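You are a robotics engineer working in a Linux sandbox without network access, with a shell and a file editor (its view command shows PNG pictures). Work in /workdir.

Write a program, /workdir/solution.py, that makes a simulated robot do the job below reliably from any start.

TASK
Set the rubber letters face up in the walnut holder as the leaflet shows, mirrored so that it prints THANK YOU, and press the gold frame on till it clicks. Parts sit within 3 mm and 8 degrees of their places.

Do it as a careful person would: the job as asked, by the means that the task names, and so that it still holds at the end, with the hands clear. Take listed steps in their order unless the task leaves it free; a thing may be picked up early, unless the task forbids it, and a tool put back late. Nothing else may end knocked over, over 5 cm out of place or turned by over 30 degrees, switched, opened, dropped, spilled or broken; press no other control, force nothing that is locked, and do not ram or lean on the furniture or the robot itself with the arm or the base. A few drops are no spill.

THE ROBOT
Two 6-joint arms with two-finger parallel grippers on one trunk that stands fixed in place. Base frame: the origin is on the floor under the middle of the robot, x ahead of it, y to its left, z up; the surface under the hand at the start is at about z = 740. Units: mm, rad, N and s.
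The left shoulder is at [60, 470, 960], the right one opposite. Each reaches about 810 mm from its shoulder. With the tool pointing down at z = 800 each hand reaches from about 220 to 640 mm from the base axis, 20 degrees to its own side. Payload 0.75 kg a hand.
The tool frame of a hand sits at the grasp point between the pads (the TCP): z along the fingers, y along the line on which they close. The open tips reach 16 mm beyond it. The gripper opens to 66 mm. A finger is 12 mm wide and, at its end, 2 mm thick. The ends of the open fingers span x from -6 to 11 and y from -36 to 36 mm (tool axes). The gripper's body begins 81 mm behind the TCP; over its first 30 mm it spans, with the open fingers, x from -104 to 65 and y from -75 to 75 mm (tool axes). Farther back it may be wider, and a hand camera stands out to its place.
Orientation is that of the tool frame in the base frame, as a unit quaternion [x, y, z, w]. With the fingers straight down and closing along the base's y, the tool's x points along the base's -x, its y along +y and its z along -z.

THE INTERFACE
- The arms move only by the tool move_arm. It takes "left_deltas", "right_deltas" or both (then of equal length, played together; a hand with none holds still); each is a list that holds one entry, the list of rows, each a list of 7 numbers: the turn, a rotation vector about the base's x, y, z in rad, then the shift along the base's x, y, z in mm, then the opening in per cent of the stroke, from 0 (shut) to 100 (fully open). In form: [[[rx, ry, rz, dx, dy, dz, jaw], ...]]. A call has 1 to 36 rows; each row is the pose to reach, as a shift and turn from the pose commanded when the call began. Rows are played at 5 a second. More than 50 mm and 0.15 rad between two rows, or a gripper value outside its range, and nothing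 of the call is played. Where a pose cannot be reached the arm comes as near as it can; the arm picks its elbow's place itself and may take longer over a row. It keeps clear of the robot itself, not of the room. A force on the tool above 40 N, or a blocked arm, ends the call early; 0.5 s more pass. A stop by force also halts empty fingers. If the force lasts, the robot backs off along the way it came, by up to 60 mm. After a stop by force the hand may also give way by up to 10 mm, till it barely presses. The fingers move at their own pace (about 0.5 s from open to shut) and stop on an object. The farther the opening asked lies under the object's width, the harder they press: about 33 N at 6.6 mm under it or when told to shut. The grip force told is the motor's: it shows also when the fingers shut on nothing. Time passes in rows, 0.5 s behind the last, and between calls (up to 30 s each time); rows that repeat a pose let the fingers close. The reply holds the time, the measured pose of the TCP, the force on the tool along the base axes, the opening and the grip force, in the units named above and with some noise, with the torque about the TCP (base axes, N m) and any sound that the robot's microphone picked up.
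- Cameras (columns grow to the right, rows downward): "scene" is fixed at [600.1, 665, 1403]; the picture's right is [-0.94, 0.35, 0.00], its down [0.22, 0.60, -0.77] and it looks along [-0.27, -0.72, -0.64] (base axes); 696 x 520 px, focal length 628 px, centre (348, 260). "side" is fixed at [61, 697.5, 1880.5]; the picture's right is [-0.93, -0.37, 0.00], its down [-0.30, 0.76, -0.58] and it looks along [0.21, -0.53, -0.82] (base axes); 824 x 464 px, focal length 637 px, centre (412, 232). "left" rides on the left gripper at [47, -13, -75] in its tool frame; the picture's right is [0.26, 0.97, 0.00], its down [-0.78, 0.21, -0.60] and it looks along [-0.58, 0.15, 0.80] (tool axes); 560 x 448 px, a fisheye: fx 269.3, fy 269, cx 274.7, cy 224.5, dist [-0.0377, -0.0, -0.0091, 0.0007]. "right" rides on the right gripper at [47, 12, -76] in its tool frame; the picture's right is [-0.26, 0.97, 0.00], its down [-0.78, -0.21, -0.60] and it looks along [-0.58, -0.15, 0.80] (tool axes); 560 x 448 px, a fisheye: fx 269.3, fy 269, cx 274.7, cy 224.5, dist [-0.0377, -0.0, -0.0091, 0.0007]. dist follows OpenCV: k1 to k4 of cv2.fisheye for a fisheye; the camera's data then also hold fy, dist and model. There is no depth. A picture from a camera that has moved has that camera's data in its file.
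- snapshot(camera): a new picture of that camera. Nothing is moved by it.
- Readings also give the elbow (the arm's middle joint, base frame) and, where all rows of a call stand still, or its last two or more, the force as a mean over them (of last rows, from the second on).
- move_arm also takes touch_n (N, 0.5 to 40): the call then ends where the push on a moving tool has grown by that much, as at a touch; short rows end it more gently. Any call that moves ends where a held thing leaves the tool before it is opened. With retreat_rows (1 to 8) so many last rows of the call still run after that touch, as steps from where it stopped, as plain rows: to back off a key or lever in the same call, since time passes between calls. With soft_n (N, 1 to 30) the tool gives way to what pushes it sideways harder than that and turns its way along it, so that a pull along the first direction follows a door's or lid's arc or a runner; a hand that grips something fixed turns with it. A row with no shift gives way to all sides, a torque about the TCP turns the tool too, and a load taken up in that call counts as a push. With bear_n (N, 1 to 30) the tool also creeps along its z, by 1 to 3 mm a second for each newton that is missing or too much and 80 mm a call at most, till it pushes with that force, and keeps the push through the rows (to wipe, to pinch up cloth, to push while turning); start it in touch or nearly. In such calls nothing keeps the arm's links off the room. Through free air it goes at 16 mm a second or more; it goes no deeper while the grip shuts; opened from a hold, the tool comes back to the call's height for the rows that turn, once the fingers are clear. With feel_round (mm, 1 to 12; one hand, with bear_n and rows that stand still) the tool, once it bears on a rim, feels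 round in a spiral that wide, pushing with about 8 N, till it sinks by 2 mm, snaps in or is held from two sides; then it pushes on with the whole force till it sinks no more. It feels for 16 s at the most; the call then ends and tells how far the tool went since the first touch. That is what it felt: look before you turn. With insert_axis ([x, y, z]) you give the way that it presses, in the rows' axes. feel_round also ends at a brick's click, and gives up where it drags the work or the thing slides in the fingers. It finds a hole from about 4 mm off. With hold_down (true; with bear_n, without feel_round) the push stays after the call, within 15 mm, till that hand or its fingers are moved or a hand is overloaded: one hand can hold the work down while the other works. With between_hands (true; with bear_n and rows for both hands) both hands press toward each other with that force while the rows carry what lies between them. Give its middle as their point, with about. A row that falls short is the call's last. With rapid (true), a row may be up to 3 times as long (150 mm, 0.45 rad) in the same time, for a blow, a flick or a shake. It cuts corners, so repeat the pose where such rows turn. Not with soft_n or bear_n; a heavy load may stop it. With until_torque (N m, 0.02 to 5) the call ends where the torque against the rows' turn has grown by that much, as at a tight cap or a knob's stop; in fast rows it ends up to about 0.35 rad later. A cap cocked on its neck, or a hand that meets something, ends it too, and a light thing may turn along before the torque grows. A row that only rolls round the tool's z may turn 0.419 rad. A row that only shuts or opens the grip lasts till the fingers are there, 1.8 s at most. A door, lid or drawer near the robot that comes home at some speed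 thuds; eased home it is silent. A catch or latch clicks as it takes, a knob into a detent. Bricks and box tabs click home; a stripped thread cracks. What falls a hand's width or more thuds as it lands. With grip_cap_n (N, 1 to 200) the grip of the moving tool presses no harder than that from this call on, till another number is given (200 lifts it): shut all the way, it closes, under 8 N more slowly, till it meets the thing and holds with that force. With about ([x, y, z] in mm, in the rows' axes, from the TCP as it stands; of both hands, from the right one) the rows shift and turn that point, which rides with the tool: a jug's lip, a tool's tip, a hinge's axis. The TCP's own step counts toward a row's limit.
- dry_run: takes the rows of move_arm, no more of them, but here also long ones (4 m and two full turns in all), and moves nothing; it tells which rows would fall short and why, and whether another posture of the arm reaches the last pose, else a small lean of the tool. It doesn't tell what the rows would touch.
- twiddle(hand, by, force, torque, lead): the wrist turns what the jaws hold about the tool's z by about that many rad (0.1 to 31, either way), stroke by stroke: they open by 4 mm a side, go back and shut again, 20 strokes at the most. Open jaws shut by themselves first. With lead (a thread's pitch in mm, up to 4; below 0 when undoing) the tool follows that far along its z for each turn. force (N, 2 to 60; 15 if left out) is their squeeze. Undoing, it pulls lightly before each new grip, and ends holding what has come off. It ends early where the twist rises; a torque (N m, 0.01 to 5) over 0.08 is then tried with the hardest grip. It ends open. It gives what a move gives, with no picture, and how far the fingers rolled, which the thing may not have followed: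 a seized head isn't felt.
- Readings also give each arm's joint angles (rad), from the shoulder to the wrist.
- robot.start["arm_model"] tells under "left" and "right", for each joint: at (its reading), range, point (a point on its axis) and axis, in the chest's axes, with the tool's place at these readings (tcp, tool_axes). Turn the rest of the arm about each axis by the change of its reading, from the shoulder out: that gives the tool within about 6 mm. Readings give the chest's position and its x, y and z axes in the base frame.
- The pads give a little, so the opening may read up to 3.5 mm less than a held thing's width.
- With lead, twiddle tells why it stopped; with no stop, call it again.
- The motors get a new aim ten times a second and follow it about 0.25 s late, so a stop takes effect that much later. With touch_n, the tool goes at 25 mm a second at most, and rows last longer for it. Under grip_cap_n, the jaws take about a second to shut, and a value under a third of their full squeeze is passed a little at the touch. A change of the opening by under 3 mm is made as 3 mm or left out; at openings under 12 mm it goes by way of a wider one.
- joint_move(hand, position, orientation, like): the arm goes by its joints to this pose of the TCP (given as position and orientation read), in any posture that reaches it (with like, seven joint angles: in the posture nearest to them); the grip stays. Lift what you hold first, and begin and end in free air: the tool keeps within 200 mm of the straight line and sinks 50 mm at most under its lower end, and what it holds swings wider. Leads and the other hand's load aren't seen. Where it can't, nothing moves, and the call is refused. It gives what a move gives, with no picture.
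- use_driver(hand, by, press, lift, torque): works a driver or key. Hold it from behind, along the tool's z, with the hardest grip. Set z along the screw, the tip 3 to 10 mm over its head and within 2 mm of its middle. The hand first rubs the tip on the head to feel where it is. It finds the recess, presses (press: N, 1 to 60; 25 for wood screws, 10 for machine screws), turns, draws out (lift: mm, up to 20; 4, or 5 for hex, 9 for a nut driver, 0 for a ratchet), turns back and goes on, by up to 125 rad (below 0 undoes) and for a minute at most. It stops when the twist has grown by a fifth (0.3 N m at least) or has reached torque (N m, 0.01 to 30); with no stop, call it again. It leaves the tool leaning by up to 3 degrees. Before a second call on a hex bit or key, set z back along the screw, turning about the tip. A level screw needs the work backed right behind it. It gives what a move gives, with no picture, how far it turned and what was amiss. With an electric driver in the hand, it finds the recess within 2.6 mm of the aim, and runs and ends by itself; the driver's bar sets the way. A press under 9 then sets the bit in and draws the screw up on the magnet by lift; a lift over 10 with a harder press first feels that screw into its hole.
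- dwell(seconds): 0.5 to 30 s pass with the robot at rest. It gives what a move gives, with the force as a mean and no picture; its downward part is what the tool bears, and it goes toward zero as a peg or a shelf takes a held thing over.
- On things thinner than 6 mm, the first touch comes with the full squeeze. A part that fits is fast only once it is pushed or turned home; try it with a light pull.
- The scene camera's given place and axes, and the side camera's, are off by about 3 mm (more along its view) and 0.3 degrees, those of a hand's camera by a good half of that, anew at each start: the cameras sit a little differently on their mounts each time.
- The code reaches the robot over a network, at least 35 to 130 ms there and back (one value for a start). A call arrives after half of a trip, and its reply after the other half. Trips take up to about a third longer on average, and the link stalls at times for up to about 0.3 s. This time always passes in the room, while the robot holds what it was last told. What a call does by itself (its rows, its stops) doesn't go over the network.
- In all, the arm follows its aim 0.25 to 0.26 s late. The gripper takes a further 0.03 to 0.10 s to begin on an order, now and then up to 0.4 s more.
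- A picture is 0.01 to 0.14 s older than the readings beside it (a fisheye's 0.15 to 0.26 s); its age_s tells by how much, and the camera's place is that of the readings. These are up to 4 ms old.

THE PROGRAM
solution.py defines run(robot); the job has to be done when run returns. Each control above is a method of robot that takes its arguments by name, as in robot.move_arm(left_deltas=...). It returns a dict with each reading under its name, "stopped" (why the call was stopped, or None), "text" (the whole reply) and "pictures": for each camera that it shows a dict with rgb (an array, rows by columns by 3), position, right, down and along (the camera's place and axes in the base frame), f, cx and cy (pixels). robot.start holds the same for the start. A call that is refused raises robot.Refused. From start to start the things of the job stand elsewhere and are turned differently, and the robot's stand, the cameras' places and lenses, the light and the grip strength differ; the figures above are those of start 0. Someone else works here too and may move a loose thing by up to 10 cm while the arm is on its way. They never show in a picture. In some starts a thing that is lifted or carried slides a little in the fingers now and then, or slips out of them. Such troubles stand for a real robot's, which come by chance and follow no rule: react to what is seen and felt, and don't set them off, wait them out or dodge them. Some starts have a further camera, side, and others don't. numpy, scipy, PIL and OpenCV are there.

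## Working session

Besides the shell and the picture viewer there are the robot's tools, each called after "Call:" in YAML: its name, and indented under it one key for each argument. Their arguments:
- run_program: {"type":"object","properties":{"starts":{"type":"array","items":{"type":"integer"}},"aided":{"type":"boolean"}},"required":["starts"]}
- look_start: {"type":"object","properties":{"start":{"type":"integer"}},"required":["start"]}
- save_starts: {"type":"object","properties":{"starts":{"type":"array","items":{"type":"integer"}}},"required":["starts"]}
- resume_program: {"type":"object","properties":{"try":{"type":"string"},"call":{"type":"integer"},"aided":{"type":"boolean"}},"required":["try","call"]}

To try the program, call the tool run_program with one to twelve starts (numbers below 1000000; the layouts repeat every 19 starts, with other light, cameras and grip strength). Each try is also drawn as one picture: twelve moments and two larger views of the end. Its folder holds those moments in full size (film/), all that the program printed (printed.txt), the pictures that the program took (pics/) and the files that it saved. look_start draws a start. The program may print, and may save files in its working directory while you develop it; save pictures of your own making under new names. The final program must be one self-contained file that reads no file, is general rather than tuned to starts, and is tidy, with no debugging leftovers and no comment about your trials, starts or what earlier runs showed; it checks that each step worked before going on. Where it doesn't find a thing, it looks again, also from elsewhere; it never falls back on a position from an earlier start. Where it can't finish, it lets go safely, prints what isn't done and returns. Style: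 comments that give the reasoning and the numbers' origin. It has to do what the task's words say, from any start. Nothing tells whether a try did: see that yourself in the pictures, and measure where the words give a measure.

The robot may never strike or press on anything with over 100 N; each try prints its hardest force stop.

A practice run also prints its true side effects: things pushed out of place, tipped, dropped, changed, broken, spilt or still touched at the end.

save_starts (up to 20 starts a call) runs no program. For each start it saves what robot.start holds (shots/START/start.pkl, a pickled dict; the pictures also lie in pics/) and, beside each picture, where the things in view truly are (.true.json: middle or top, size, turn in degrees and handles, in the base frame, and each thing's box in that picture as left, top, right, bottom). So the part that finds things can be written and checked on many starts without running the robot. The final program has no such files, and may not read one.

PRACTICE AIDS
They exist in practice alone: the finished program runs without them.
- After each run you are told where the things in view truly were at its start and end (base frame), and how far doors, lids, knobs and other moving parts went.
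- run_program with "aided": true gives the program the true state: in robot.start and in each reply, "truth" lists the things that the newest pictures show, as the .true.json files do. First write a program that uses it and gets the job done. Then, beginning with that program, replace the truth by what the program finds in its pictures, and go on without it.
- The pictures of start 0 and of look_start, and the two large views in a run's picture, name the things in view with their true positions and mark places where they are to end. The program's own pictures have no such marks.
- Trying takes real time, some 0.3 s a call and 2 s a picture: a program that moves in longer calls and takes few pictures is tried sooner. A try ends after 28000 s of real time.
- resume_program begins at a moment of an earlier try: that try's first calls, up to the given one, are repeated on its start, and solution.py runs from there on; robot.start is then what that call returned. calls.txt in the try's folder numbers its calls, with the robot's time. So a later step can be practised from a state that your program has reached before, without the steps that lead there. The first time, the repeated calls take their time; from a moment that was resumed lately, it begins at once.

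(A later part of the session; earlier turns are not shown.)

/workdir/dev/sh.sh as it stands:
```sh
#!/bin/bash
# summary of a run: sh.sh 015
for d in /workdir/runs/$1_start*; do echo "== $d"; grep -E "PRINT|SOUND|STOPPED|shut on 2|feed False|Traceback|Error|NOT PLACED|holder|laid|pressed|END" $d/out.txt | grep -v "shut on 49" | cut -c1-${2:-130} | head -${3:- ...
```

```bash
cd /workdir; dev/sh.sh 015
```

```text
== /workdir/runs/015_start0
47      look right NOT PLACED 0.0
50      shut on 22.6
68      shut on 22.6
180 PRINT Looking again: a block is not where it was.
329 holder [] (array([85.5, -0.4, 10.5]), inf)
359 laid [ 0.5  0.3 35.8] 2.9
364    SOUND heard: snap
365 pressed 6
370 holder [] (array([ 0.1,  0. , 34.1]), np.float64(1.8))
373 PRINT The stamp is set and closed.
373 END cpu 116
== /workdir/runs/015_start12
217 holder [] (array([85.9, -0.1, 10.7]), inf)
242   feed False calls 6 at [ 0.9  2.2 10.6] F [-4.2 -6.5  7.6]
251   feed False calls 6 at [ 0.1 -0.2 10.2] F [-3.2 -5.8  8.1]
259   feed False calls 5 at [2.2 2.7 4.9] F [-4.1 -2.9  6.9]
270   feed False calls 8 at [3.  2.  4.9] F [-4.5 -4.1  6.2]
282 PRINT Looking again: the frame does not go over the letters.
312 PRINT Looking again: the frame is nowhere to be seen.
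335 PRINT Looking again: the frame is nowhere to be seen.
360 PRINT Looking again: the frame is nowhere to be seen.
401 holder [] False
401 PRINT Looking again: the frame is nowhere to be seen.
425 PRINT Looking again: the frame is nowhere to be seen.
449 PRINT Looking again: the frame is nowhere to be seen.
474 PRINT Looking again: the frame is nowhere to be seen.
499 PRINT Looking again: the frame is nowhere to be seen.
522 PRINT Looking again: the frame is nowhere to be seen.
543      look left NOT PLACED 0.0
546 PRINT Looking again: the frame is nowhere to be seen.
570 PRINT Looking again: the frame is nowhere to be seen.
595 PRINT Looking again: the frame is nowhere to be seen.
598 PRINT Not done: put the frame on; press the frame till it clicks.
598 END cpu 232
== /workdir/runs/015_start16
57      shut on 23.1
73      look left NOT PLACED 0.0
133      shut on 22.8
225      shut on 22.8
251      shut on 22.8
321 holder [] (array([90.7, 29.2, 10.8]), inf)
339 laid [ 0.6 -0.5 35.5] 2.9
346 PRINT Looking again: the frame does not click.
382      look right NOT PLACED 0.0
384 PRINT Looking again: T is nowhere to be seen.
410      look right NOT PLACED 0.0
412      look right NOT PLACED 0.0
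414      look right NOT PLACED 0.0
416      look right NOT PLACED 0.0
418      look right NOT PLACED 0.0
420 PRINT Looking again: H is nowhere to be seen.
424      look right NOT PLACED 0.0
426      look right NOT PLACED 0.0
428      look right NOT PLACED 0.0
440      look left NOT PLACED 0.0
468      look left NOT PLACED 0.0
471      look left NOT PLACED 0.0
481 PRINT Looking again: T is nowhere to be seen.
510      look left NOT PLACED 0.0
519 PRINT Looking again: H is nowhere to be seen.
550 PRINT Looking again: the frame does not click.
590 PRINT Looking again: H is nowhere to be seen.
615      look right NOT PLACED 0.0
617      look right NOT PLACED 0.0
619      look right NOT PLACED 0.0
== /workdir/runs/015_start2
43      shut on 22.9
46 PRINT Looking again: a block is not where it was.
218   feed False calls 6 at [ 0.3 -1.3 13.3] F [ 4.2  6.3 13. ]
244      shut on 22.9
330 holder [] (array([84.9,  0.2, 10.8]), inf)
345 laid [-0.3 -1.3 36. ] 4.3
351    SOUND heard: snap
352 pressed 7
359 holder [] (array([ 0.4,  1.3, 33.6]), np.float64(1.1))
362 PRINT The stamp is set and closed.
362 END cpu 111
== /workdir/runs/015_start6
114      look right NOT PLACED 0.0
122      look right NOT PLACED 0.0
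178      look left NOT PLACED 0.0
259 holder [] (array([85.6,  0.3, 10.5]), inf)
278   feed False calls 8 at [ 2.1 -1.8  5. ] F [-0.4  0.4  8.7]
289 laid [ 0.5  0.9 36.1] 3.4
295    SOUND heard: snap
296 pressed 7
301 holder [] (array([ 0.3,  0.5, 33.7]), np.float64(1.7))
304 PRINT The stamp is set and closed.
304 END cpu 74
== /workdir/runs/015_start9
35      shut on 22.8
57   feed False calls 6 at [ 0.3  1.5 16.4] F [ 0.   2.3 13.1]
66   feed False calls 6 at [ 0.7  3.5 16.1] F [ 1.6  3.5 11.8]
69 PRINT Looking again: what was held does not show in the hand.
285 holder [] (array([85.7,  1. , 10.5]), inf)
301   feed False calls 6 at [1.  1.3 9. ] F [-0.9 -2.7  7. ]
314 laid [ 0.5 -1.  36.6] 6.0
319    SOUND heard: snap
320 pressed 6
325 holder [] (array([ 0.4,  0.6, 34.1]), np.float64(1.9))
328 PRINT The stamp is set and closed.
328 END cpu 74
```

```bash
cd /workdir; wc -l dev/src/*.py; ls dev
```

```text
  131 dev/src/p1_geometry.py
  329 dev/src/p2_fit.py
  136 dev/src/p3_hand.py
  220 dev/src/p4_arm.py
  121 dev/src/p5_ground.py
  106 dev/src/p6_blocks.py
  206 dev/src/p7_find.py
  151 dev/src/p8_scene.py
  185 dev/src/p9_plan.py
  450 dev/src/pa_job.py
 2035 total
__pycache__
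b0.py
b1.py
b2.py
base0.py
blocks0.pkl
build.py
c0.py
c1.py
c2.py
c3.py
c4.py
c5.py
c6.py
c7.py
core.py
data.py
ed.py
f0.py
f1.py
f2.py
f3.py
f4.py
f5.py
g0.py
g1.py
g2.py
glyphs0.pkl
k0.py
k1.py
k2.py
k3.py
k4.py
l0.py
lay.py
loc0.pkl
plantest.py
s0.py
scene0.pkl
sh.sh
spy.py
src
v0.py
v1.py
v2.py
v3.py
vis0.py
x1.py
x2.py
x3.py
x4.py
```

```bash
cd /workdir/dev; cat src/pa_job.py
```

```text
# ---------------------------------------------------------------- the job

class Load:
    """A block in a hand or about to be: the grip, and its pose G in the tool frame."""

    def __init__(self, grip, letter=None):
        self.grip, self.letter, self.G = grip, letter, inv(grip.tool)

    def balls(self):
        return np.r_[apply(self.G, MIDDLE), 26][None]

    def boxes(self, T):
        return block_boxes(T, 1.5)

    def outline(self, T, eye, blockers=()):
        return block_outline(T, eye, self.letter, blockers)

    def find(self, view, T, blockers):
        """Its pose in a view from right above; it has to be near T."""
        fit = fit_outline(view, lambda T, eye: self.outline(T, eye, blockers), T,
                          apply(T, MIDDLE), spread([2.5, 2.5, 1], [2, 2, 4]), (5, 3, 2), 150)
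        inside = sample(view.pale, view.project(apply(fit.T, 0.6 * (CORNERS - MIDDLE) + MIDDLE)))
        if fit.share < 0.42 or inside.mean() < 0.3:
            raise Trouble("a block is not where it was")
        return fit.T


class FrameLoad(Load):
    """The same for the frame."""

    def balls(self):
        middles = apply(self.G, grid([-17, 17], np.linspace(-107, 107, 12), [7]))
        return np.c_[middles, np.full(len(middles), 13)]

    def boxes(self, T):
        return frame_boxes(T, 1.)

    def outline(self, T, eye, blockers=()):
        return frame_outline(T, eye, blockers)

    def find(self, view, T, blockers):
        fit = fit_outline(view, lambda T, eye: self.outline(T, eye, blockers), T,
                          T[:3, 3], spread([2, 2, 1], 0.7), (5, 3, 2), 150)
        if fit.share < 0.5:
            raise Trouble("the frame is not where it was")
        return fit.T


class Job:
    def __init__(self, robot):
        self.robot = robot
        self.scene = Scene()
        base = inv(self.locate_board())
        self.arms = [Arm(robot, hand, base) for hand in ("left", "right")]
        self.out = set(self.arms)       # the arms that are not parked
        self.load = None
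        for arm in self.arms:
            self.look(arm)

    def locate_board(self):
        for camera in ("scene", "side", "left", "right"):
            try:
                board = find_board(snapshot(self.robot, camera))
            except self.robot.Refused:
                continue
            if board is not None:
                return board
        raise Trouble("no camera shows the board")

    # ------------------------------------------------------------ moving and looking

    def go(self, arm, tool):
        """Takes the hand up, over and down to a pose, with the other arm out of the way."""
        for other in self.out - {arm}:
            self.park(other)
        self.out.add(arm)
        self.transit(arm, tool)

    def park(self, arm):
        side = 1 if arm.hand == "left" else -1
        self.transit(arm, arm.base @ pose(rz(-side * 0.5) @ DOWN, [290, 380 * side, 1000]))
        self.out.discard(arm)

    def transit(self, arm, tool):
        """Of ever higher ways, and then of ways nearer the robot, takes the first that is clear."""
        start, solids = arm.tool, self.scene.solids()
        load = self.load.balls() if self.load else np.zeros((0, 4))
        ways = []
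        for back, height in ((0, 60), (0, 90), (0, 130), (60, 130), (120, 170), (180, 220)):
            ends = [shifted(T, UP * max(height - T[2, 3], 0)) for T in (start, tool)]
            middle = [shifted(T, [-back, 0, 0]) for T in ends] if back else []
            corners = np.array([np.clip(arm.joints(T), LOWEST - 0.2, HIGHEST + 0.1)
                                for T in (ends[0], *middle, ends[1], tool)])
            steps = np.concatenate([np.linspace(a, b, 14)[1:] for a, b in
                                    zip(corners[:-2], corners[1:-1])])[:-1]
            gap = min(clearance(arm.model(q)[0], max(arm.jaw, arm.width), solids, load)
                      - 100 * meets_bar(arm.hand, q) for q in steps)
            ways.append((gap, corners))
            if gap > 6:
                break
        corners = max(ways, key=lambda way: way[0])[1]
        arm.travel(np.r_[[arm.q], corners])
        if norm(arm.tool[:3, 3] - tool[:3, 3]) > 12:
            arm.aim = None
            raise Trouble(f"the {arm.hand} arm did not get where it was sent")

    def look(self, arm):
        view = arm.view()
        held = self.load.boxes(arm.tool @ self.load.G) if self.load else []
        view.placed = place_view(arm, view, self.scene.seated, self.scene.things(grow=1.5) + held)
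        return view

    def look_from(self, arm, tool):
        arm.jaw = STROKE
        self.go(arm, tool)
        return self.look(arm)

    def look_at_holder(self, arm):
        """A view of this arm's half of the holder, from as near above as it gets."""
        point = np.array([0, 50 if arm.hand == "left" else -50, 50])
        options = viewpoints(arm, point, 170, self.scene.solids())
        if not options:
            return self.look(arm)
        return self.look_from(arm, min(options, key=lambda o: o[1][2] + 0.05 * RNG.random())[0])

    def survey(self, jitter=0.):
        """Finds all things anew, from five viewpoints of each hand: its half of the holder,
        the board in front of that, the near and the far corner, and the board's end."""
        views = []
        for arm in sorted(self.arms, key=lambda arm: arm not in self.out):
            side = np.array([1, 1 if arm.hand == "left" else -1, 1])
            views.append(self.look_at_holder(arm))
            for point, way in (([-80, 60, 10], [1, -1, -3]), ([-100, 235, 10], [1, -1, -4]),
                               ([70, 215, 10], [0, -1, -2]), ([10, 170, 10], [0.5, 1, -3])):
                point = side * point + jitter * RNG.normal(size=3) * [30, 30, 0]
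                way = unit(side * way + jitter * RNG.normal(size=3))
                options = viewpoints(arm, point, 210, self.scene.solids())
                if options:
                    views.append(self.look_from(arm, max(options, key=lambda o: o[1] @ way)[0]))
        self.scene.rebuild([view for view in views if view.placed] or views)

    def look_round(self, point):
        """Three views of a point from the nearer arm, from ways as far apart as can be."""
        arm = min(self.arms, key=lambda arm: norm(apply(arm.base, SHOULDER[arm.hand]) - point))
        options = viewpoints(arm, point, 150, self.scene.solids())
        views, ways = [], [-UP]
        for _ in range(3 if options else 0):
            tool, way = max(options, key=lambda o: min(angle(o[1], w) for w in ways)
                            + 0.1 * RNG.random())
            ways.append(way)
            views.append(self.look_from(arm, tool))
        return views

    def inspect(self, point, block=None):
        """Looks closely at a place and enters what lies there, instead of this block."""
        views = self.look_round(point)
        self.scene.blocks = [other for other in self.scene.blocks if other is not block]
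        return self.scene.examine(views, point)

    # ------------------------------------------------------------ picking and placing

    def pick(self, arm, load, T, blockers):
        """Takes the thing with pose T, after a look from right above it. If the arm lands
        off its mark or the fingers close on the wrong width, it aims off and tries again."""
        grip, offset = load.grip, np.zeros(3)
        tool = T @ grip.tool
        arm.jaw = grip.opening
        self.go(arm, shifted(tool, back_way(tool) * HOVER))
        for _ in range(4):
            T = load.find(self.look(arm), T, blockers)
            tool = T @ grip.tool
            arm.line(shifted(tool, offset), pace=8)
            if norm(apply(tool, PAD) - apply(arm.tool, PAD)) < 3.5:
                arm.set_jaw(0)
                if abs(arm.width + 1 - grip.width) < 2.5:       # the pads give about 1 mm
                    break
                arm.set_jaw(grip.opening)
            offset = np.clip(offset + 0.6 * (apply(tool, PAD) - apply(arm.tool, PAD)), -2.5, 2.5)
            arm.line(shifted(tool, back_way(tool) * HOVER))
        else:
            raise Trouble("the fingers do not get hold of a part")
        # The fingers have centred it and squared it up.
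        in_hand, across = inv(arm.tool) @ T, grip.tool[:3, 1]
        R = rot(np.cross(in_hand[:3, :3] @ across, [0, 1, 0])) @ in_hand[:3, :3]
        pad = apply(inv(in_hand), PAD)
        load.G = pose(R, PAD - R @ (pad - across * (across @ pad)))
        self.load = load

    def look_at_load(self, arm):
        """Looks where the hand is, and how its load sits in it: it can slide and turn
        between the pads, but hardly across them."""
        load, view = self.load, self.look(arm)
        tool = arm.tool
        start, pivot, axes = tool @ load.G, apply(tool, PAD), np.kron(np.eye(2), tool[:3, :3])
        cov = axes @ spread([1.5, 0.7, 1.5], [1.5, 3, 1.5]) @ axes.T
        fit = refine([view], load.outline, start, start, pivot, cov)
        if fit.share < 0.6:
            cov = axes @ spread([4, 0.7, 4], [1.5, 12, 1.5]) @ axes.T
            fit = max(fit, fit_outline(view, load.outline, start, pivot, cov), key=lambda f: f.share)
        if fit.share < 0.4 or arm.width < load.grip.width - 4:
            raise Trouble("what was held does not show in the hand")
        load.G = inv(tool) @ fit.T
        return view

    def release(self, arm):
        """Opens the fingers and lifts them off; gives the pose at which the load was let go."""
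        T = arm.tool @ self.load.G
        arm.set_jaw(self.load.grip.opening)
        self.load = None
        arm.line(shifted(arm.tool, back_way(arm.tool) * HOVER))
        return T

    def stage(self, arm, target):
        """Sets the held block down on the board, and sees how it has come to rest."""
        load = self.load
        self.go(arm, shifted(target, HOVER * UP) @ inv(load.G))
        self.look_at_load(arm)
        # If it has turned in the fingers, the hand keeps its pose and the block its lean.
        R = arm.tool[:3, :3] @ load.G[:3, :3]
        middle = apply(target, MIDDLE)
        T = pose(R, set_down(R, middle[None], self.scene.grounds())[0])
        arm.line(T @ inv(load.G), pace=6)
        middle = apply(self.release(arm), MIDDLE)
        view = self.look(arm)
        block = self.scene.examine([view], middle) if target[2, 2] > 0.5 else None
        if block is None or block.letter is None:
            block = self.inspect(middle, block)
        if block is None:
            raise Trouble("a block that was set down does not show")

    def feed(self, arm, target, point, mouths):
        """Feeds the load into its place from above, steering a point of the tool. The
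        mouths are its heights over the target at which it can catch on a rim. Tells
        whether it has got past them."""
        def height():
            return apply(arm.tool, point)[2] - goal[2]

        goal = apply(target @ inv(self.load.G), point)
        arm.line(shifted(target, (mouths[0] + 2.5) * UP) @ inv(self.load.G), pace=4)
        arm.trim(point, goal)
        for mouth in mouths:
            tool = shifted(arm.tool, (mouth - 5.5 - height()) * UP)
            arm.line(tool, pace=2)
            if height() > mouth - 2.5:
                # With the arm's spring on it, rub it round in a spiral until it drops in.
                miss = goal - apply(arm.tool, point)
                turns = np.linspace(0, 5 * np.pi, 20)
                spiral = (0.6 + turns / 11)[:, None] * np.c_[np.cos(turns), np.sin(turns)]
                q = np.r_[arm.joints(tool)[:3], arm.q[3:]]
                arm.play([q + arm.wrist_turn(point, miss[:2] + step) for step in [*spiral, 0]])
                if height() > mouth - 2.5:
                    return False
        return True

    def insert(self, arm, target):
        """Sets the held block into its pocket and checks that it sits there."""
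        load, slot = self.load, LETTERS.index(self.load.letter)
        self.go(arm, shifted(target, (POCKET_DEPTH + 22) * UP) @ inv(load.G))
        self.look_at_load(arm)
        for attempt in range(6):
            arm.line(shifted(target, (POCKET_DEPTH + 8) * UP) @ inv(load.G), pace=6)
            self.look_at_load(arm)
            if self.feed(arm, target, load.G[:3, 3], [POCKET_DEPTH]):
                break
            arm.line(shifted(arm.tool, 16 * UP))
        else:
            raise Trouble(f"{load.letter} does not go into its pocket")
        arm.line(shifted(arm.tool, (target - arm.tool @ load.G)[2, 3] * UP), pace=4)
        self.release(arm)
        self.scene.seated.add(slot)
        if not self.scene.is_seated([self.look(arm)], slot):
            raise Trouble(f"{load.letter} does not seem to sit right")

    def recover(self):
        """Frees the hands: a load is set down on the board, empty fingers rise."""
        for arm in self.out:
            if self.load and arm.width > 8:
                arm.line(shifted(arm.tool, 30 * UP))
                self.put_away(arm)
            else:
                self.load = None
                arm.set_jaw(min(max(arm.width + 8, arm.jaw), STROKE))
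                arm.line(shifted(arm.tool, max(80 - arm.tool[2, 3], 0) * UP))

    def put_away(self, arm):
        """Lets the held block go just above a free spot, however it is turned."""
        load = self.load
        block = Block(arm.tool @ load.G, None)
        planner = Planner(self.scene, [arm], block)
        options = []
        for cost, spot in planner.free_spots():
            for yaw in range(0, 360, 30):
                R = rz(yaw * DEG) @ block.T[:3, :3]
                tool = pose(R, set_down(R, spot[None], [BOARD_BOX])[0] + 2 * UP) @ inv(load.G)
                options.append((cost + effort(arm, tool, 38, planner.solids, 3), tool))
        cost, tool = min(options, key=lambda option: option[0])
        if cost < np.inf:
            self.go(arm, shifted(tool, HOVER * UP))
            arm.line(tool, pace=6)
        self.release(arm)

    # ------------------------------------------------------------ the steps

    def advance(self, slot):
        """Makes one hop toward getting this slot's letter into its pocket."""
        scene, letter = self.scene, LETTERS[slot]
        block = scene.block(letter) or scene.block(None)
        if block is None:
            while scene.doubtful:
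                if self.inspect(scene.doubtful.pop(0)):
                    return
            raise Trouble(f"{letter} is nowhere to be seen")
        if block.T[2, 2] < 0.98 and not block.inspected:
            block = self.inspect(block.middle, block)
            if block:
                block.inspected = True
            return
        hop = (Planner(scene, self.arms, block).next_hop()
               or Planner(scene, self.arms, block, squeeze=2.5).next_hop())
        if hop is None:
            raise Trouble("no grip fits a block")
        self.pick(hop.arm, Load(hop.grip, block.letter), block.T, scene.blockers(block))
        scene.blocks.remove(block)
        (self.insert if hop.final else self.stage)(hop.arm, hop.target)

    def lay_frame(self):
        """Lays the frame over the letters and lets it down onto their shoulders."""
        scene, T = self.scene, self.scene.frame
        solids = scene.solids(without=T)
        target = FRAME_SEAT if T[0, 0] > 0 else FRAME_SEAT @ HALF_TURN
        hop = cheapest(Hop(sum(effort(arm, P @ grip.tool, grip.opening, solids) for P in (T, target))
                           + (apply(grip.tool, PAD)[1] / 45) ** 2 + 0.2 * RNG.random(),
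                           arm, grip, target, True) for arm in self.arms for grip in FRAME_GRIPS)
        if hop is None:
            raise Trouble("no grip fits the frame")
        arm, load = hop.arm, FrameLoad(hop.grip)
        for each in self.arms:
            each.clicks = 0
        self.pick(arm, load, T, scene.blockers(without=T))
        scene.frame = None
        # From beside the holder, one picture shows the frame and all that it will hide.
        self.go(arm, shifted(target, [np.copysign(45, T[0, 3]), 0, 32]) @ inv(load.G))
        self.look_at_load(arm)
        for attempt in range(6):
            arm.line(shifted(target, 22 * UP) @ inv(load.G), pace=8)
            self.look_at_load(arm)
            # Its window meets the blocks' heads first, then its skirt meets the holder.
            if self.feed(arm, target, apply(load.G, FRAME_HEIGHT * UP), [10.5, 7]):
                self.look_at_load(arm)
                if frame_height(arm.tool @ load.G) < 6.5:
                    break
            arm.line(shifted(arm.tool, 18 * UP))
        else:
            raise Trouble("the frame does not go over the letters")
        scene.frame = self.release(arm)

    def press_frame(self):
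        """Presses on the middle of the frame's rails, harder each time, until it clicks.
        The arm yields about 1.4 N per mm that it is aimed too low: 15 to 32 N here."""
        solids = self.scene.solids(without=self.scene.frame)
        cost, arm, tool = min(((effort(arm, tool, PRESS_OPENING, solids) + 0.2 * RNG.random(),
                                arm, tool) for arm in self.arms for tool in PRESS_POSES),
                              key=lambda option: option[0])
        if cost == np.inf:
            raise Trouble("no hand gets onto the frame")
        arm.jaw = PRESS_OPENING
        self.go(arm, shifted(tool, HOVER * UP))
        self.look(arm)
        arm.line(shifted(tool, 5 * UP), pace=8)
        for depth in (10, 16, 22):
            if not self.clicked():
                arm.line(shifted(tool, -depth * UP), pace=2, hold=5)
        arm.line(shifted(tool, HOVER * UP))
        if not self.clicked():
            raise Trouble("the frame does not click")

    def clicked(self):
        return any(arm.clicks for arm in self.arms)

    def check_holder(self):
        """Looks at letters and frame with both hands."""
        arms = sorted(self.arms, key=lambda arm: arm not in self.out)
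        views = [self.look_at_holder(arm) for arm in arms]
        self.scene.frame = self.scene.locate_frame(views)
        self.scene.check_seats([view for view in views if view.placed])

    def missing(self):
        return [slot for slot in range(9) if slot not in self.scene.seated]

    def step(self):
        """Does the next thing that is to be done."""
        scene = self.scene
        if scene.frame is not None and frame_height(scene.frame) < 6.5 and not self.missing():
            self.press_frame()
        elif self.missing():
            self.advance(self.missing()[0])
            if not self.missing():
                self.check_holder()
        elif scene.frame is None:
            raise Trouble("the frame is nowhere to be seen")
        else:
            self.lay_frame()

    def work(self):
        """Goes step by step until the frame has clicked. After any trouble it frees the
        hands and looks at everything anew, from other viewpoints."""
        troubles, lost = 0, True
        for _ in range(90):
            try:
                if lost:
                    if troubles:
                        self.recover()
                    self.survey(jitter=0.5 * bool(troubles))
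                    lost = False
                if self.clicked() and not self.missing():
                    self.check_holder()
                    return
                self.step()
            except Trouble as trouble:
                print(f"Looking again: {trouble}.")
                troubles, lost = troubles + 1, True
                if troubles > 12:
                    return

    def finish(self):
        """Lets go of whatever is held and takes both arms away."""
        for step in [self.recover] + [functools.partial(self.park, arm) for arm in self.out]:
            try:
                step()
            except Trouble as trouble:
                print(f"While clearing away: {trouble}.")

    def undone(self):
        frame = self.scene.frame
        things = [f"set the {LETTERS[slot]}" for slot in self.missing()]
        if frame is None or frame_height(frame) > 4:
            things.append("put the frame on")
        return things + ([] if self.clicked() else ["press the frame till it clicks"])


def run(robot):
    try:
        job = Job(robot)
    except Trouble as trouble:
        print(f"Nothing is done: {trouble}.")
        return
    job.work()
    job.finish()
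    undone = job.undone()
    print("Not done: " + "; ".join(undone) + "." if undone else "The stamp is set and closed.")
```

```bash
cd /workdir/dev; cat src/p1_geometry.py src/p3_hand.py src/p4_arm.py
```

```text
"""Sets the rubber letters in the walnut holder and presses the gold frame on.

Lengths are in mm, angles in rad. Unless a name says otherwise, places are given in
the board's frame: its origin lies on the table under the middle of the holder, x
points away from the robot, y runs along the holder to the robot's left, z is up.
"""
import functools
import re

import cv2
import numpy as np
from scipy.spatial.transform import Rotation

DEG = np.pi / 180
UP = np.array([0., 0., 1.])
RNG = np.random.default_rng(0)

# Sizes of the kit, as measured on its parts.
TABLE_Z = 740.                      # in the base frame; the hands refine it by sight
BOARD = np.array([120., 270.])      # half sizes
BOARD_TOP = 10.
HOLDER = np.array([22., 112.])
HOLDER_TOP = 40.
POCKET = np.array([12.5, 9.5])
POCKET_DEPTH = 12.
PITCH = 23.
FRAME = np.array([25., 115.])
FRAME_HEIGHT = 14.
WINDOW = np.array([9.7, 102.])
SHEET = np.array([211., 292.])      # the leaflet's half width and its length
SHEET_LEAN = 30 * DEG


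# ---------------------------------------------------------------- poses

def rx(a):
    c, s = np.cos(a), np.sin(a)
    return np.array([[1, 0, 0], [0, c, -s], [0, s, c]])


def ry(a):
    c, s = np.cos(a), np.sin(a)
    return np.array([[c, 0, s], [0, 1, 0], [-s, 0, c]])


def rz(a):
    c, s = np.cos(a), np.sin(a)
    return np.array([[c, -s, 0], [s, c, 0], [0, 0, 1]])


def rot(vector):
    return cv2.Rodrigues(np.array(vector, float))[0]


def rotvec(R):
    return Rotation.from_matrix(R).as_rotvec()


def pose(R=None, p=(0, 0, 0)):
    T = np.eye(4)
    if R is not None:
        T[:3, :3] = R
    T[:3, 3] = p
    return T


def inv(T):
    return pose(T[:3, :3].T, -T[:3, :3].T @ T[:3, 3])


def apply(T, points):
    return np.asarray(points, float) @ T[:3, :3].T + T[:3, 3]


def shifted(T, shift):
    return pose(T[:3, :3], T[:3, 3] + shift)


def moved(T, step, pivot):
    """T after a step of six numbers: a shift, and a turn about the pivot."""
    R = rot(step[3:])
    return pose(R, pivot + step[:3] - R @ pivot) @ T


def step_between(start, end, pivot):
    """The step that `moved` needs to get from one pose to the other."""
    M = end @ inv(start)
    return np.r_[apply(M, pivot) - pivot, rotvec(M[:3, :3])]


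def spread(shift, turn):
    """Covariance of a step from its standard deviations in mm and degrees."""
    return np.diag(np.r_[np.ones(3) * shift, np.ones(3) * turn * DEG] ** 2)


def norm(v):
    return np.linalg.norm(v, axis=-1)


def unit(v):
    return v / (norm(v)[..., None] + 1e-12)


def angle(a, b):
    return np.arccos(np.clip(unit(a) @ unit(b), -1, 1))


def box(low, high, T=None):
    """A box as (pose of its middle, half sizes); its corners are given in frame T."""
    low, high = np.array(low, float), np.array(high, float)
    middle = pose(p=(low + high) / 2)
    return (middle if T is None else T @ middle), (high - low) / 2


def hidden(points, eye, boxes):
    """Which points lie behind one of the boxes, seen from the eye."""
    hit = np.zeros(len(points), bool)
    for T, half in boxes:
        start = (points - T[:3, 3]) @ T[:3, :3]
        way = (eye - points) @ T[:3, :3] + 1e-9
        a, b = (-half - start) / way, (half - start) / way
        hit |= (np.minimum(np.maximum(a, b).min(1), 1)
                > np.maximum(np.minimum(a, b).max(1), 0))
    return hit


def distances(points, boxes):
    """Signed distance of each point from the nearest of the boxes."""
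    T, half = np.array([b[0] for b in boxes]), np.array([b[1] for b in boxes])
    d = np.abs((points - T[:, None, :3, 3]) @ T[:, :3, :3]) - half[:, None]
    return (norm(np.maximum(d, 0)) + np.minimum(d.max(-1), 0)).min(0)


# ---------------------------------------------------------------- the hand's shape

STROKE = 66.
# Corners of a finger in the tool frame, with y counted outward from half the opening,
# as triangulated in the hand cameras' pictures: its blade, and its root.
BLADE = np.array([[-0.1, -1, 13.6], [9.7, -0.9, 13.7], [8.6, 1.5, 15.7], [0, 1.5, 15.7],
                  [-22.3, 5.1, -49], [20, 6, -39], [18, 19.3, -29.2], [-20, 20, -35]])
ROOT = np.array([[20, 6, -39], [18, 19.3, -29.2], [-22.3, 5.1, -49], [28, 6, -47],
                 [28, 26, -47], [24, 27, -72], [21, 5, -72], [-28, 5, -72]])
PAD = np.array([4., 0., 10.])       # the middle of the fingers' last 10 mm, where they grip
# Rail, housing, camera and wrist: they fill the span that the robot's data give.
BODY = (([-30, -75, -111], [30, 75, -72]), ([-112, -26, -140], [-30, 26, -81]),
        ([30, -28, -111], [65, 28, -68]), ([-38, -38, -235], [38, 38, -111]))


def finger(corners, width, side):
    return (corners + [0, width / 2, 0]) * [1, side, 1]


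def lines(corners, pairs, count):
    return np.concatenate([np.linspace(corners[i], corners[j], count) for i, j in pairs])


def finger_outline(width):
    """The three edges of each finger that always stand against the room."""
    rows = []
    for side in (-1, 1):
        p = finger(BLADE, width, side)
        rows += [edge(p[0], p[4], [-1, -side, 0], BRIGHT, 1.5),
                 edge(p[0], p[1], [0, -side, 1], BRIGHT, 0.7),
                 edge(p[2], p[6], [1, side, 0], BRIGHT, 1.5)]
    return np.concatenate(rows)


def mask_hull(view, points, margin):
    """Takes what the points cover, and a margin in pixels, out of the view's mask."""
    hull = cv2.convexHull(np.round(view.project(points) * 8).astype(np.int32))
    cv2.fillConvexPoly(view.mask, hull, 0, shift=3)
    cv2.polylines(view.mask, [hull], True, 0, 2 * margin, shift=3)


def mask_fingers(view, tool, width):
    pairs = [(i, j) for i in range(8) for j in range(i)]
    for side in (-1, 1):
        for part in (BLADE, ROOT):
            mask_hull(view, apply(tool, lines(finger(part, width, side), pairs, 5)), 4)
    view.mask[-45:] = 0             # the gripper's body


@functools.lru_cache(None)
def hand_spheres(width):
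    """The hand as balls (x, y, z, radius) that include the room it should be given:
    little at the fingertips, which are guided by sight, 7 mm round the body."""
    balls = []
    for side in (-1, 1):
        blade = lines(finger(BLADE, width, side), ((0, 4), (1, 5), (2, 6), (3, 7)), 9)
        balls.append(np.c_[blade, 1 + (16 - blade[:, 2]) / 16])
        balls.append(np.c_[finger(ROOT, width, side), np.full(len(ROOT), 7)])
    for low, high in BODY:
        axes = [np.linspace(a + 9, b - 9, int(np.ceil((b - a - 18) / 24)) + 1)
                for a, b in zip(low, high)]
        middles = grid(*axes)
        balls.append(np.c_[middles, np.full(len(middles), 19)])
    return np.concatenate(balls)


def clearance(tool, width, solids, load=np.zeros((0, 4))):
    """The least gap between the solids and the hand with its load, beyond their room."""
    balls = np.r_[hand_spheres(round(width)), load]
    return (distances(apply(tool, balls[:, :3]), solids) - balls[:, 3]).min()


# ---------------------------------------------------------------- the arm's kinematics

# The links and joint ranges of robot.start["arm_model"], in one sense for both arms.
SHOULDER = {"left": np.array([60., 470, 960]), "right": np.array([60., -470, 960])}
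SENSE = {"left": np.array([-1, 1, 1, -1, 1, -1]), "right": np.ones(6)}
UPPER_ARM, FOREARM, WRIST_TO_TCP = np.array([59.6, 0, 300]), 300., 199.7
# The ranges are cut to keep the elbow bent (straight at 0.2) and the wrist unflipped.
LOWEST = np.array([-2.9, -1.6, 0.5, -1.5, 0.3, -2.95])
HIGHEST = np.array([2.9, 1.15, 2.75, 1.5, 2.1, 2.95])
# The robot keeps these points of its hand out of a bar across its front, which ends at
# x = 200 and z = 860 of the base frame; both are fitted to what dry_run refuses.
GUARDED = np.concatenate([np.linspace([0, 17 * y, 16], [16 * x, 58 * y, -91], 8)
                          for x in (-1, 1) for y in (-1, 1)]
                         + [grid([-32, 38], [-17, 17], [-64, -94]), [[-95, 0, -118]]])


def chain(hand, q):
    """The tool's pose in the base frame, and a point and the axis of each joint."""
    waist = rz(q[0])
    upper = waist @ ry(q[1])
    fore = upper @ ry(q[2])
    wrist = fore @ rz(q[3]) @ ry(q[4])
    shoulder = SHOULDER[hand]
    elbow = shoulder + upper @ UPPER_ARM
    centre = elbow + fore[:, 2] * FOREARM
    return (pose(wrist @ rz(q[5]), centre + wrist[:, 2] * WRIST_TO_TCP),
            np.array([shoulder, shoulder, elbow, centre, centre, centre]),
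            np.array([UP, waist[:, 1], waist[:, 1], fore[:, 2], wrist[:, 1], wrist[:, 2]]))


def joints_for(hand, T):
    """The elbow-up joint angles for a tool pose; too far off, the arm comes out straight."""
    centre = T[:3, 3] - T[:3, 2] * WRIST_TO_TCP - SHOULDER[hand]
    upper, offset = norm(UPPER_ARM), np.arctan2(UPPER_ARM[0], UPPER_ARM[2])
    bend = np.arccos(np.clip((centre @ centre - upper ** 2 - FOREARM ** 2)
                             / (2 * upper * FOREARM), -1, 1))
    waist = np.arctan2(centre[1], centre[0])
    shoulder = (np.arctan2(np.hypot(*centre[:2]), centre[2]) - offset
                - np.arctan2(FOREARM * np.sin(bend), upper + FOREARM * np.cos(bend)))
    M = (rz(waist) @ ry(shoulder + bend + offset)).T @ T[:3, :3]
    return np.array([waist, shoulder, bend + offset, np.arctan2(M[1, 2], M[0, 2]),
                     np.arccos(np.clip(M[2, 2], -1, 1)), np.arctan2(M[2, 1], -M[2, 0])])


def meets_bar(hand, q):
    points = apply(chain(hand, q)[0], GUARDED)
    return ((points[:, 0] < 200) & (points[:, 2] < 860)).any()


def jacobian(points, axes, pivot):
    return np.r_[np.cross(axes, pivot - points).T, axes.T]


def gravity(hand, q):
    """Torque of the arm's weight on each joint in N m, from rough masses of the links."""
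    tool, points, axes = chain(hand, q)
    torque = np.zeros(6)
    for kg, middle, joints in ((0.8, (points[1] + points[2]) / 2, 2),
                               (0.7, (points[2] + points[3]) / 2, 3),
                               (1.0, points[3] + 80 * tool[:3, 2], 6)):
        torque[:joints] -= kg * 9.81e-3 * jacobian(points, axes, middle)[2, :joints]
    return torque
# ---------------------------------------------------------------- the arms

# What stands between the readings and the true hand, with its likely size: an offset
# in each joint (the tool is 2 to 6 degrees off), sag per N m in four of them, a shift
# of the base against the board, and what the fingers leave unknown of the camera's seat.
ERROR_MEAN = np.r_[np.zeros(6), np.array([-0.15, -0.05, 0, 0]) * DEG, np.zeros(9)]
ERROR_SIZE = np.r_[np.array([1.5, 0.8, 1, 3.5, 2.2, 3.5, 0.1, 0.2, 0.3, 0.1]) * DEG,
                   5, 5, 2, 1, 1, 1, np.full(3, 0.2 * DEG)]
UNMODELLED = spread(0.6, 0.15)      # the scatter of pictures about that model


def lag(hand, q):
    """How far the joints rest beyond their aims, when going up and when going down:
    they droop under their load and trail by their friction. From the readings, in mrad."""
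    load = gravity(hand, q)
    droop = np.array([0, 2.7, -1.8, 0, 0.3, 0]) + np.array([0, 2.9, 2.2, 5, 1.6, 0]) * load
    friction = np.array([2.3, 8 + 1.73 * load[1], 6.7, 2, 3.5, 3.2])
    return (droop - friction) / 1000, (droop + friction) / 1000


class Trouble(Exception):
    """A step did not go as planned; the job looks again and goes on from there."""


def snapshot(robot, camera):
    return robot.snapshot(camera=camera)["pictures"][camera]


class Arm:
    """One arm. It learns from its camera where its hand truly is, and aims its
    joints beyond their goals by their friction, so that they come to rest on them."""

    def __init__(self, robot, hand, base):
        self.robot, self.hand, self.base = robot, hand, base
        self.errors, self.error_cov = ERROR_MEAN.copy(), np.diag(ERROR_SIZE ** 2)
        self.sightings = []
        self.rest = np.eye(4)           # what the last picture added to the model
        self.aim = None
        self.jaw = STROKE
        self.clicks = 0                 # how many this arm's moves have caused
        self.read(robot.start)
        if self.width < STROKE - 2:
            self.set_jaw(STROKE)
        self.mount = self.find_mount(snapshot(robot, hand))

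    # ------------------------------------------------------------ where the hand is

    def read(self, reply):
        """Takes in a reply. The joint angles come rounded, so the pose refines them."""
        hand = self.hand
        self.reply, self.width = reply, reply[hand + "_width"]
        self.clicks += bool(re.search("heard.*(snap|click)", reply["text"]))
        told = pose(Rotation.from_quat(reply[hand + "_orientation"]).as_matrix(),
                    reply[hand + "_position"])
        q = np.delete(reply[hand + "_joint angles"], 2) * SENSE[hand]
        T, points, axes = chain(hand, q)
        weight = np.r_[14, 14, 14, 1400, 1400, 1400]       # one over each reading's noise
        A = jacobian(points, axes, T[:3, 3]) * weight[:, None]
        miss = step_between(T, told, T[:3, 3]) * weight
        self.q = q + np.linalg.solve(A.T @ A + 1000 ** 2 * np.eye(6), A.T @ miss)

    def find_mount(self, picture):
        """The camera's pose in the tool frame, set right by the fingers that it sees."""
        given = inv(chain(self.hand, self.q)[0]) @ camera_pose(picture)
        view, outline, cov = View(picture, given), finger_outline(self.width), spread(1.6, 0.2)
        fits = [fit_outline(view, lambda T, eye: outline, np.eye(4), view.eye, cov, (5, 3, 2))
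                for _ in range(3)]
        return inv(max(fits, key=lambda fit: fit.share).T) @ given

    def model(self, q):
        """The tool's pose at the readings q, and its derivative by the errors."""
        errors, load = self.errors, gravity(self.hand, q)
        T, points, axes = chain(self.hand, q + errors[:6] + np.r_[0, errors[6:10], 0] * load)
        J = jacobian(points, axes, T[:3, 3])
        J = np.c_[J, J[:, 1:5] * load[1:5], np.eye(6, 3), np.kron(np.eye(2), T[:3, :3])]
        T = self.base @ shifted(T, errors[10:13]) @ pose(rot(errors[16:]), errors[13:16])
        return T, np.kron(np.eye(2), self.base[:3, :3]) @ J

    @property
    def tool(self):
        return self.model(self.q)[0] @ self.rest

    def joints(self, tool):
        """The readings at which the tool truly has this pose."""
        errors = self.errors
        T = inv(self.base) @ tool @ inv(pose(rot(errors[16:]), errors[13:16]) @ self.rest)
        q = joints_for(self.hand, shifted(T, -errors[10:13])) - errors[:6]
        return q - np.r_[0, errors[6:10], 0] * gravity(self.hand, q)

    def reaches(self, tool, spare=0.):
        q = self.joints(tool)
        return ((q > LOWEST + spare) & (q < HIGHEST - spare)).all() and not meets_bar(self.hand, q)

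    def doubt(self):
        """Covariance of the tool's pose, about the TCP."""
        J = self.model(self.q)[1]
        return J @ self.error_cov @ J.T + 2 * UNMODELLED

    def learn(self, tool, info):
        """Adds a sighting of the tool's true pose and fits the errors to all of them
        anew, robustly, so that a picture that was misread does no lasting harm."""
        self.sightings.append((self.q, tool, np.linalg.solve(np.eye(6) + info @ UNMODELLED, info)))
        for turn in range(4 if len(self.sightings) < 8 else 2):
            H = np.diag(ERROR_SIZE ** -2)
            pull = H @ (ERROR_MEAN - self.errors)
            for q, seen, weight in self.sightings:
                T, J = self.model(q)
                miss = step_between(T, seen, T[:3, 3])
                if len(self.sightings) >= 8 or turn > 1:
                    weight = weight / (1 + miss @ weight @ miss / 12)
                H, pull = H + J.T @ weight @ J, pull + J.T @ weight @ miss
            self.error_cov = np.linalg.inv(H)
            self.errors = self.errors + self.error_cov @ pull
        self.rest = inv(self.model(self.q)[0]) @ tool

    def view(self):
        """A picture from the hand's camera, placed by the model, with the fingers masked."""
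        view = View(snapshot(self.robot, self.hand), self.tool @ self.mount)
        mask_fingers(view, self.tool, self.width)
        return view

    # ------------------------------------------------------------ moving

    def rebase(self):
        """Rows count from the last command, which is unknown at the start and after a
        stop. A joint move to where the hand already is makes it known."""
        aim = self.q - lag(self.hand, self.q)[1]
        T = chain(self.hand, aim)[0]
        self.read(self.robot.joint_move(
            hand=self.hand, position=T[:3, 3].tolist(),
            orientation=Rotation.from_matrix(T[:3, :3]).as_quat().tolist(),
            like=list(self.reply[self.hand + "_joint angles"])))
        self.aim = aim

    def send(self, aims, **options):
        """Plays the joints' aims as rows, 36 to a call unless it would turn by over pi."""
        while aims:
            start, rows = chain(self.hand, self.aim)[0], []
            for aim in aims[:36]:
                step = step_between(start, chain(self.hand, aim)[0], start[:3, 3])
                rows.append([*step[3:].tolist(), *step[:3].tolist(), 100 * self.jaw / STROKE])
                if norm(step[3:]) > 2.8:
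                    break
            self.read(self.robot.move_arm(**{self.hand + "_deltas": [rows]}, **options))
            self.aim, aims = aim, aims[len(rows):]
            if self.reply["stopped"] or "short" in self.reply["text"]:
                self.aim = None
                raise Trouble(f"the {self.hand} arm was stopped "
                              f"({self.reply['stopped'] or 'a row fell short'})")

    def play(self, goals, hold=1):
        """Leads the readings through the goals, a row each, and notes how far behind
        its aim each joint ends."""
        if self.aim is None:
            self.rebase()
        aims, last, way = [self.aim], self.q, np.zeros(6, int)
        for goal in goals:
            going = np.abs(goal - last) > 4e-4
            way = np.where(going, np.sign(goal - last), way)
            last = np.where(going, goal, last)
            aim = np.where(going, goal - np.where(way > 0, *lag(self.hand, goal)), aims[-1])
            step = step_between(*(chain(self.hand, q)[0] for q in (aims[-1], aim)),
                                chain(self.hand, aim)[0][:3, 3])
            rows = int(max(norm(step[:3]) / 45, norm(step[3:]) / 0.14)) + 1   # a row's limits
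            aims += list(np.linspace(aims[-1], aim, rows + 1)[1:])
        self.send(aims[1:] + aims[-1:] * hold)
        return way

    def follow(self, tools, pace=28., hold=1):
        """Moves through the tool poses by straight lines in the joints, at most `pace`
        mm a row, easing in and out."""
        corners = np.array([self.q] + [self.joints(T) for T in tools])
        return self.travel(corners, pace, hold)

    def travel(self, corners, pace=28., hold=1):
        length = [0.]
        for a, b in zip(corners, corners[1:]):
            step = jacobian(*chain(self.hand, (a + b) / 2)[1:],
                            chain(self.hand, (a + b) / 2)[0][:3, 3]) @ (b - a)
            length.append(length[-1] + max(norm(step[:3]), 230 * norm(step[3:]), 1e-3))
        rows = int(1.25 * length[-1] / pace) + 1
        speed = np.minimum(np.minimum(np.arange(rows), np.arange(rows)[::-1]) + 1, 3)
        along = np.cumsum(speed) / speed.sum() * length[-1]
        return self.play(np.array([np.interp(along, length, q) for q in corners.T]).T, hold)

    def line(self, tool, pace=15., hold=1):
        """Moves the tool along a straight line."""
        start = self.tool
        step = step_between(start, tool, start[:3, 3])
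        parts = int(max(norm(step[:3]) / 15, norm(step[3:]) / 0.1)) + 1
        return self.follow([moved(start, step * (k + 1) / parts, start[:3, 3])
                            for k in range(parts)], pace, hold)

    def wrist_turn(self, point, shift):
        """The turn of the wrist alone that shifts a point of the tool sideways. The wrist
        has the least friction, and 1 mm costs it only 0.3 degrees of lean."""
        T, points, axes = chain(self.hand, self.q + self.errors[:6])
        J = jacobian(points, axes, apply(T, point))[:, 3:]
        wanted = np.r_[self.base[:3, :3].T @ [*shift[:2], 0], 0, 0, 0]
        weight = np.array([1, 1, 0.1, 10, 10, 100])     # mm count little up, turns little
        return np.r_[0, 0, 0, np.linalg.lstsq(J * weight[:, None], wanted * weight, rcond=None)[0]]

    def trim(self, point, goal, tolerance=0.25):
        """Brings a point of the tool over the goal, by the wrist."""
        for _ in range(3):
            miss = (goal - apply(self.tool, point))[:2]
            if norm(miss) < tolerance:
                break
            self.play([self.q + self.wrist_turn(point, miss)], hold=0)

    def set_jaw(self, width):
        """Opens or shuts the fingers and waits until they are at rest."""
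        if self.aim is None:
            self.rebase()
        self.jaw = width
        for _ in range(4):
            before = self.width
            self.send([self.aim] * 2)
            if abs(self.width - width) < 1.5 or abs(self.width - before) < 0.4:
                break
```

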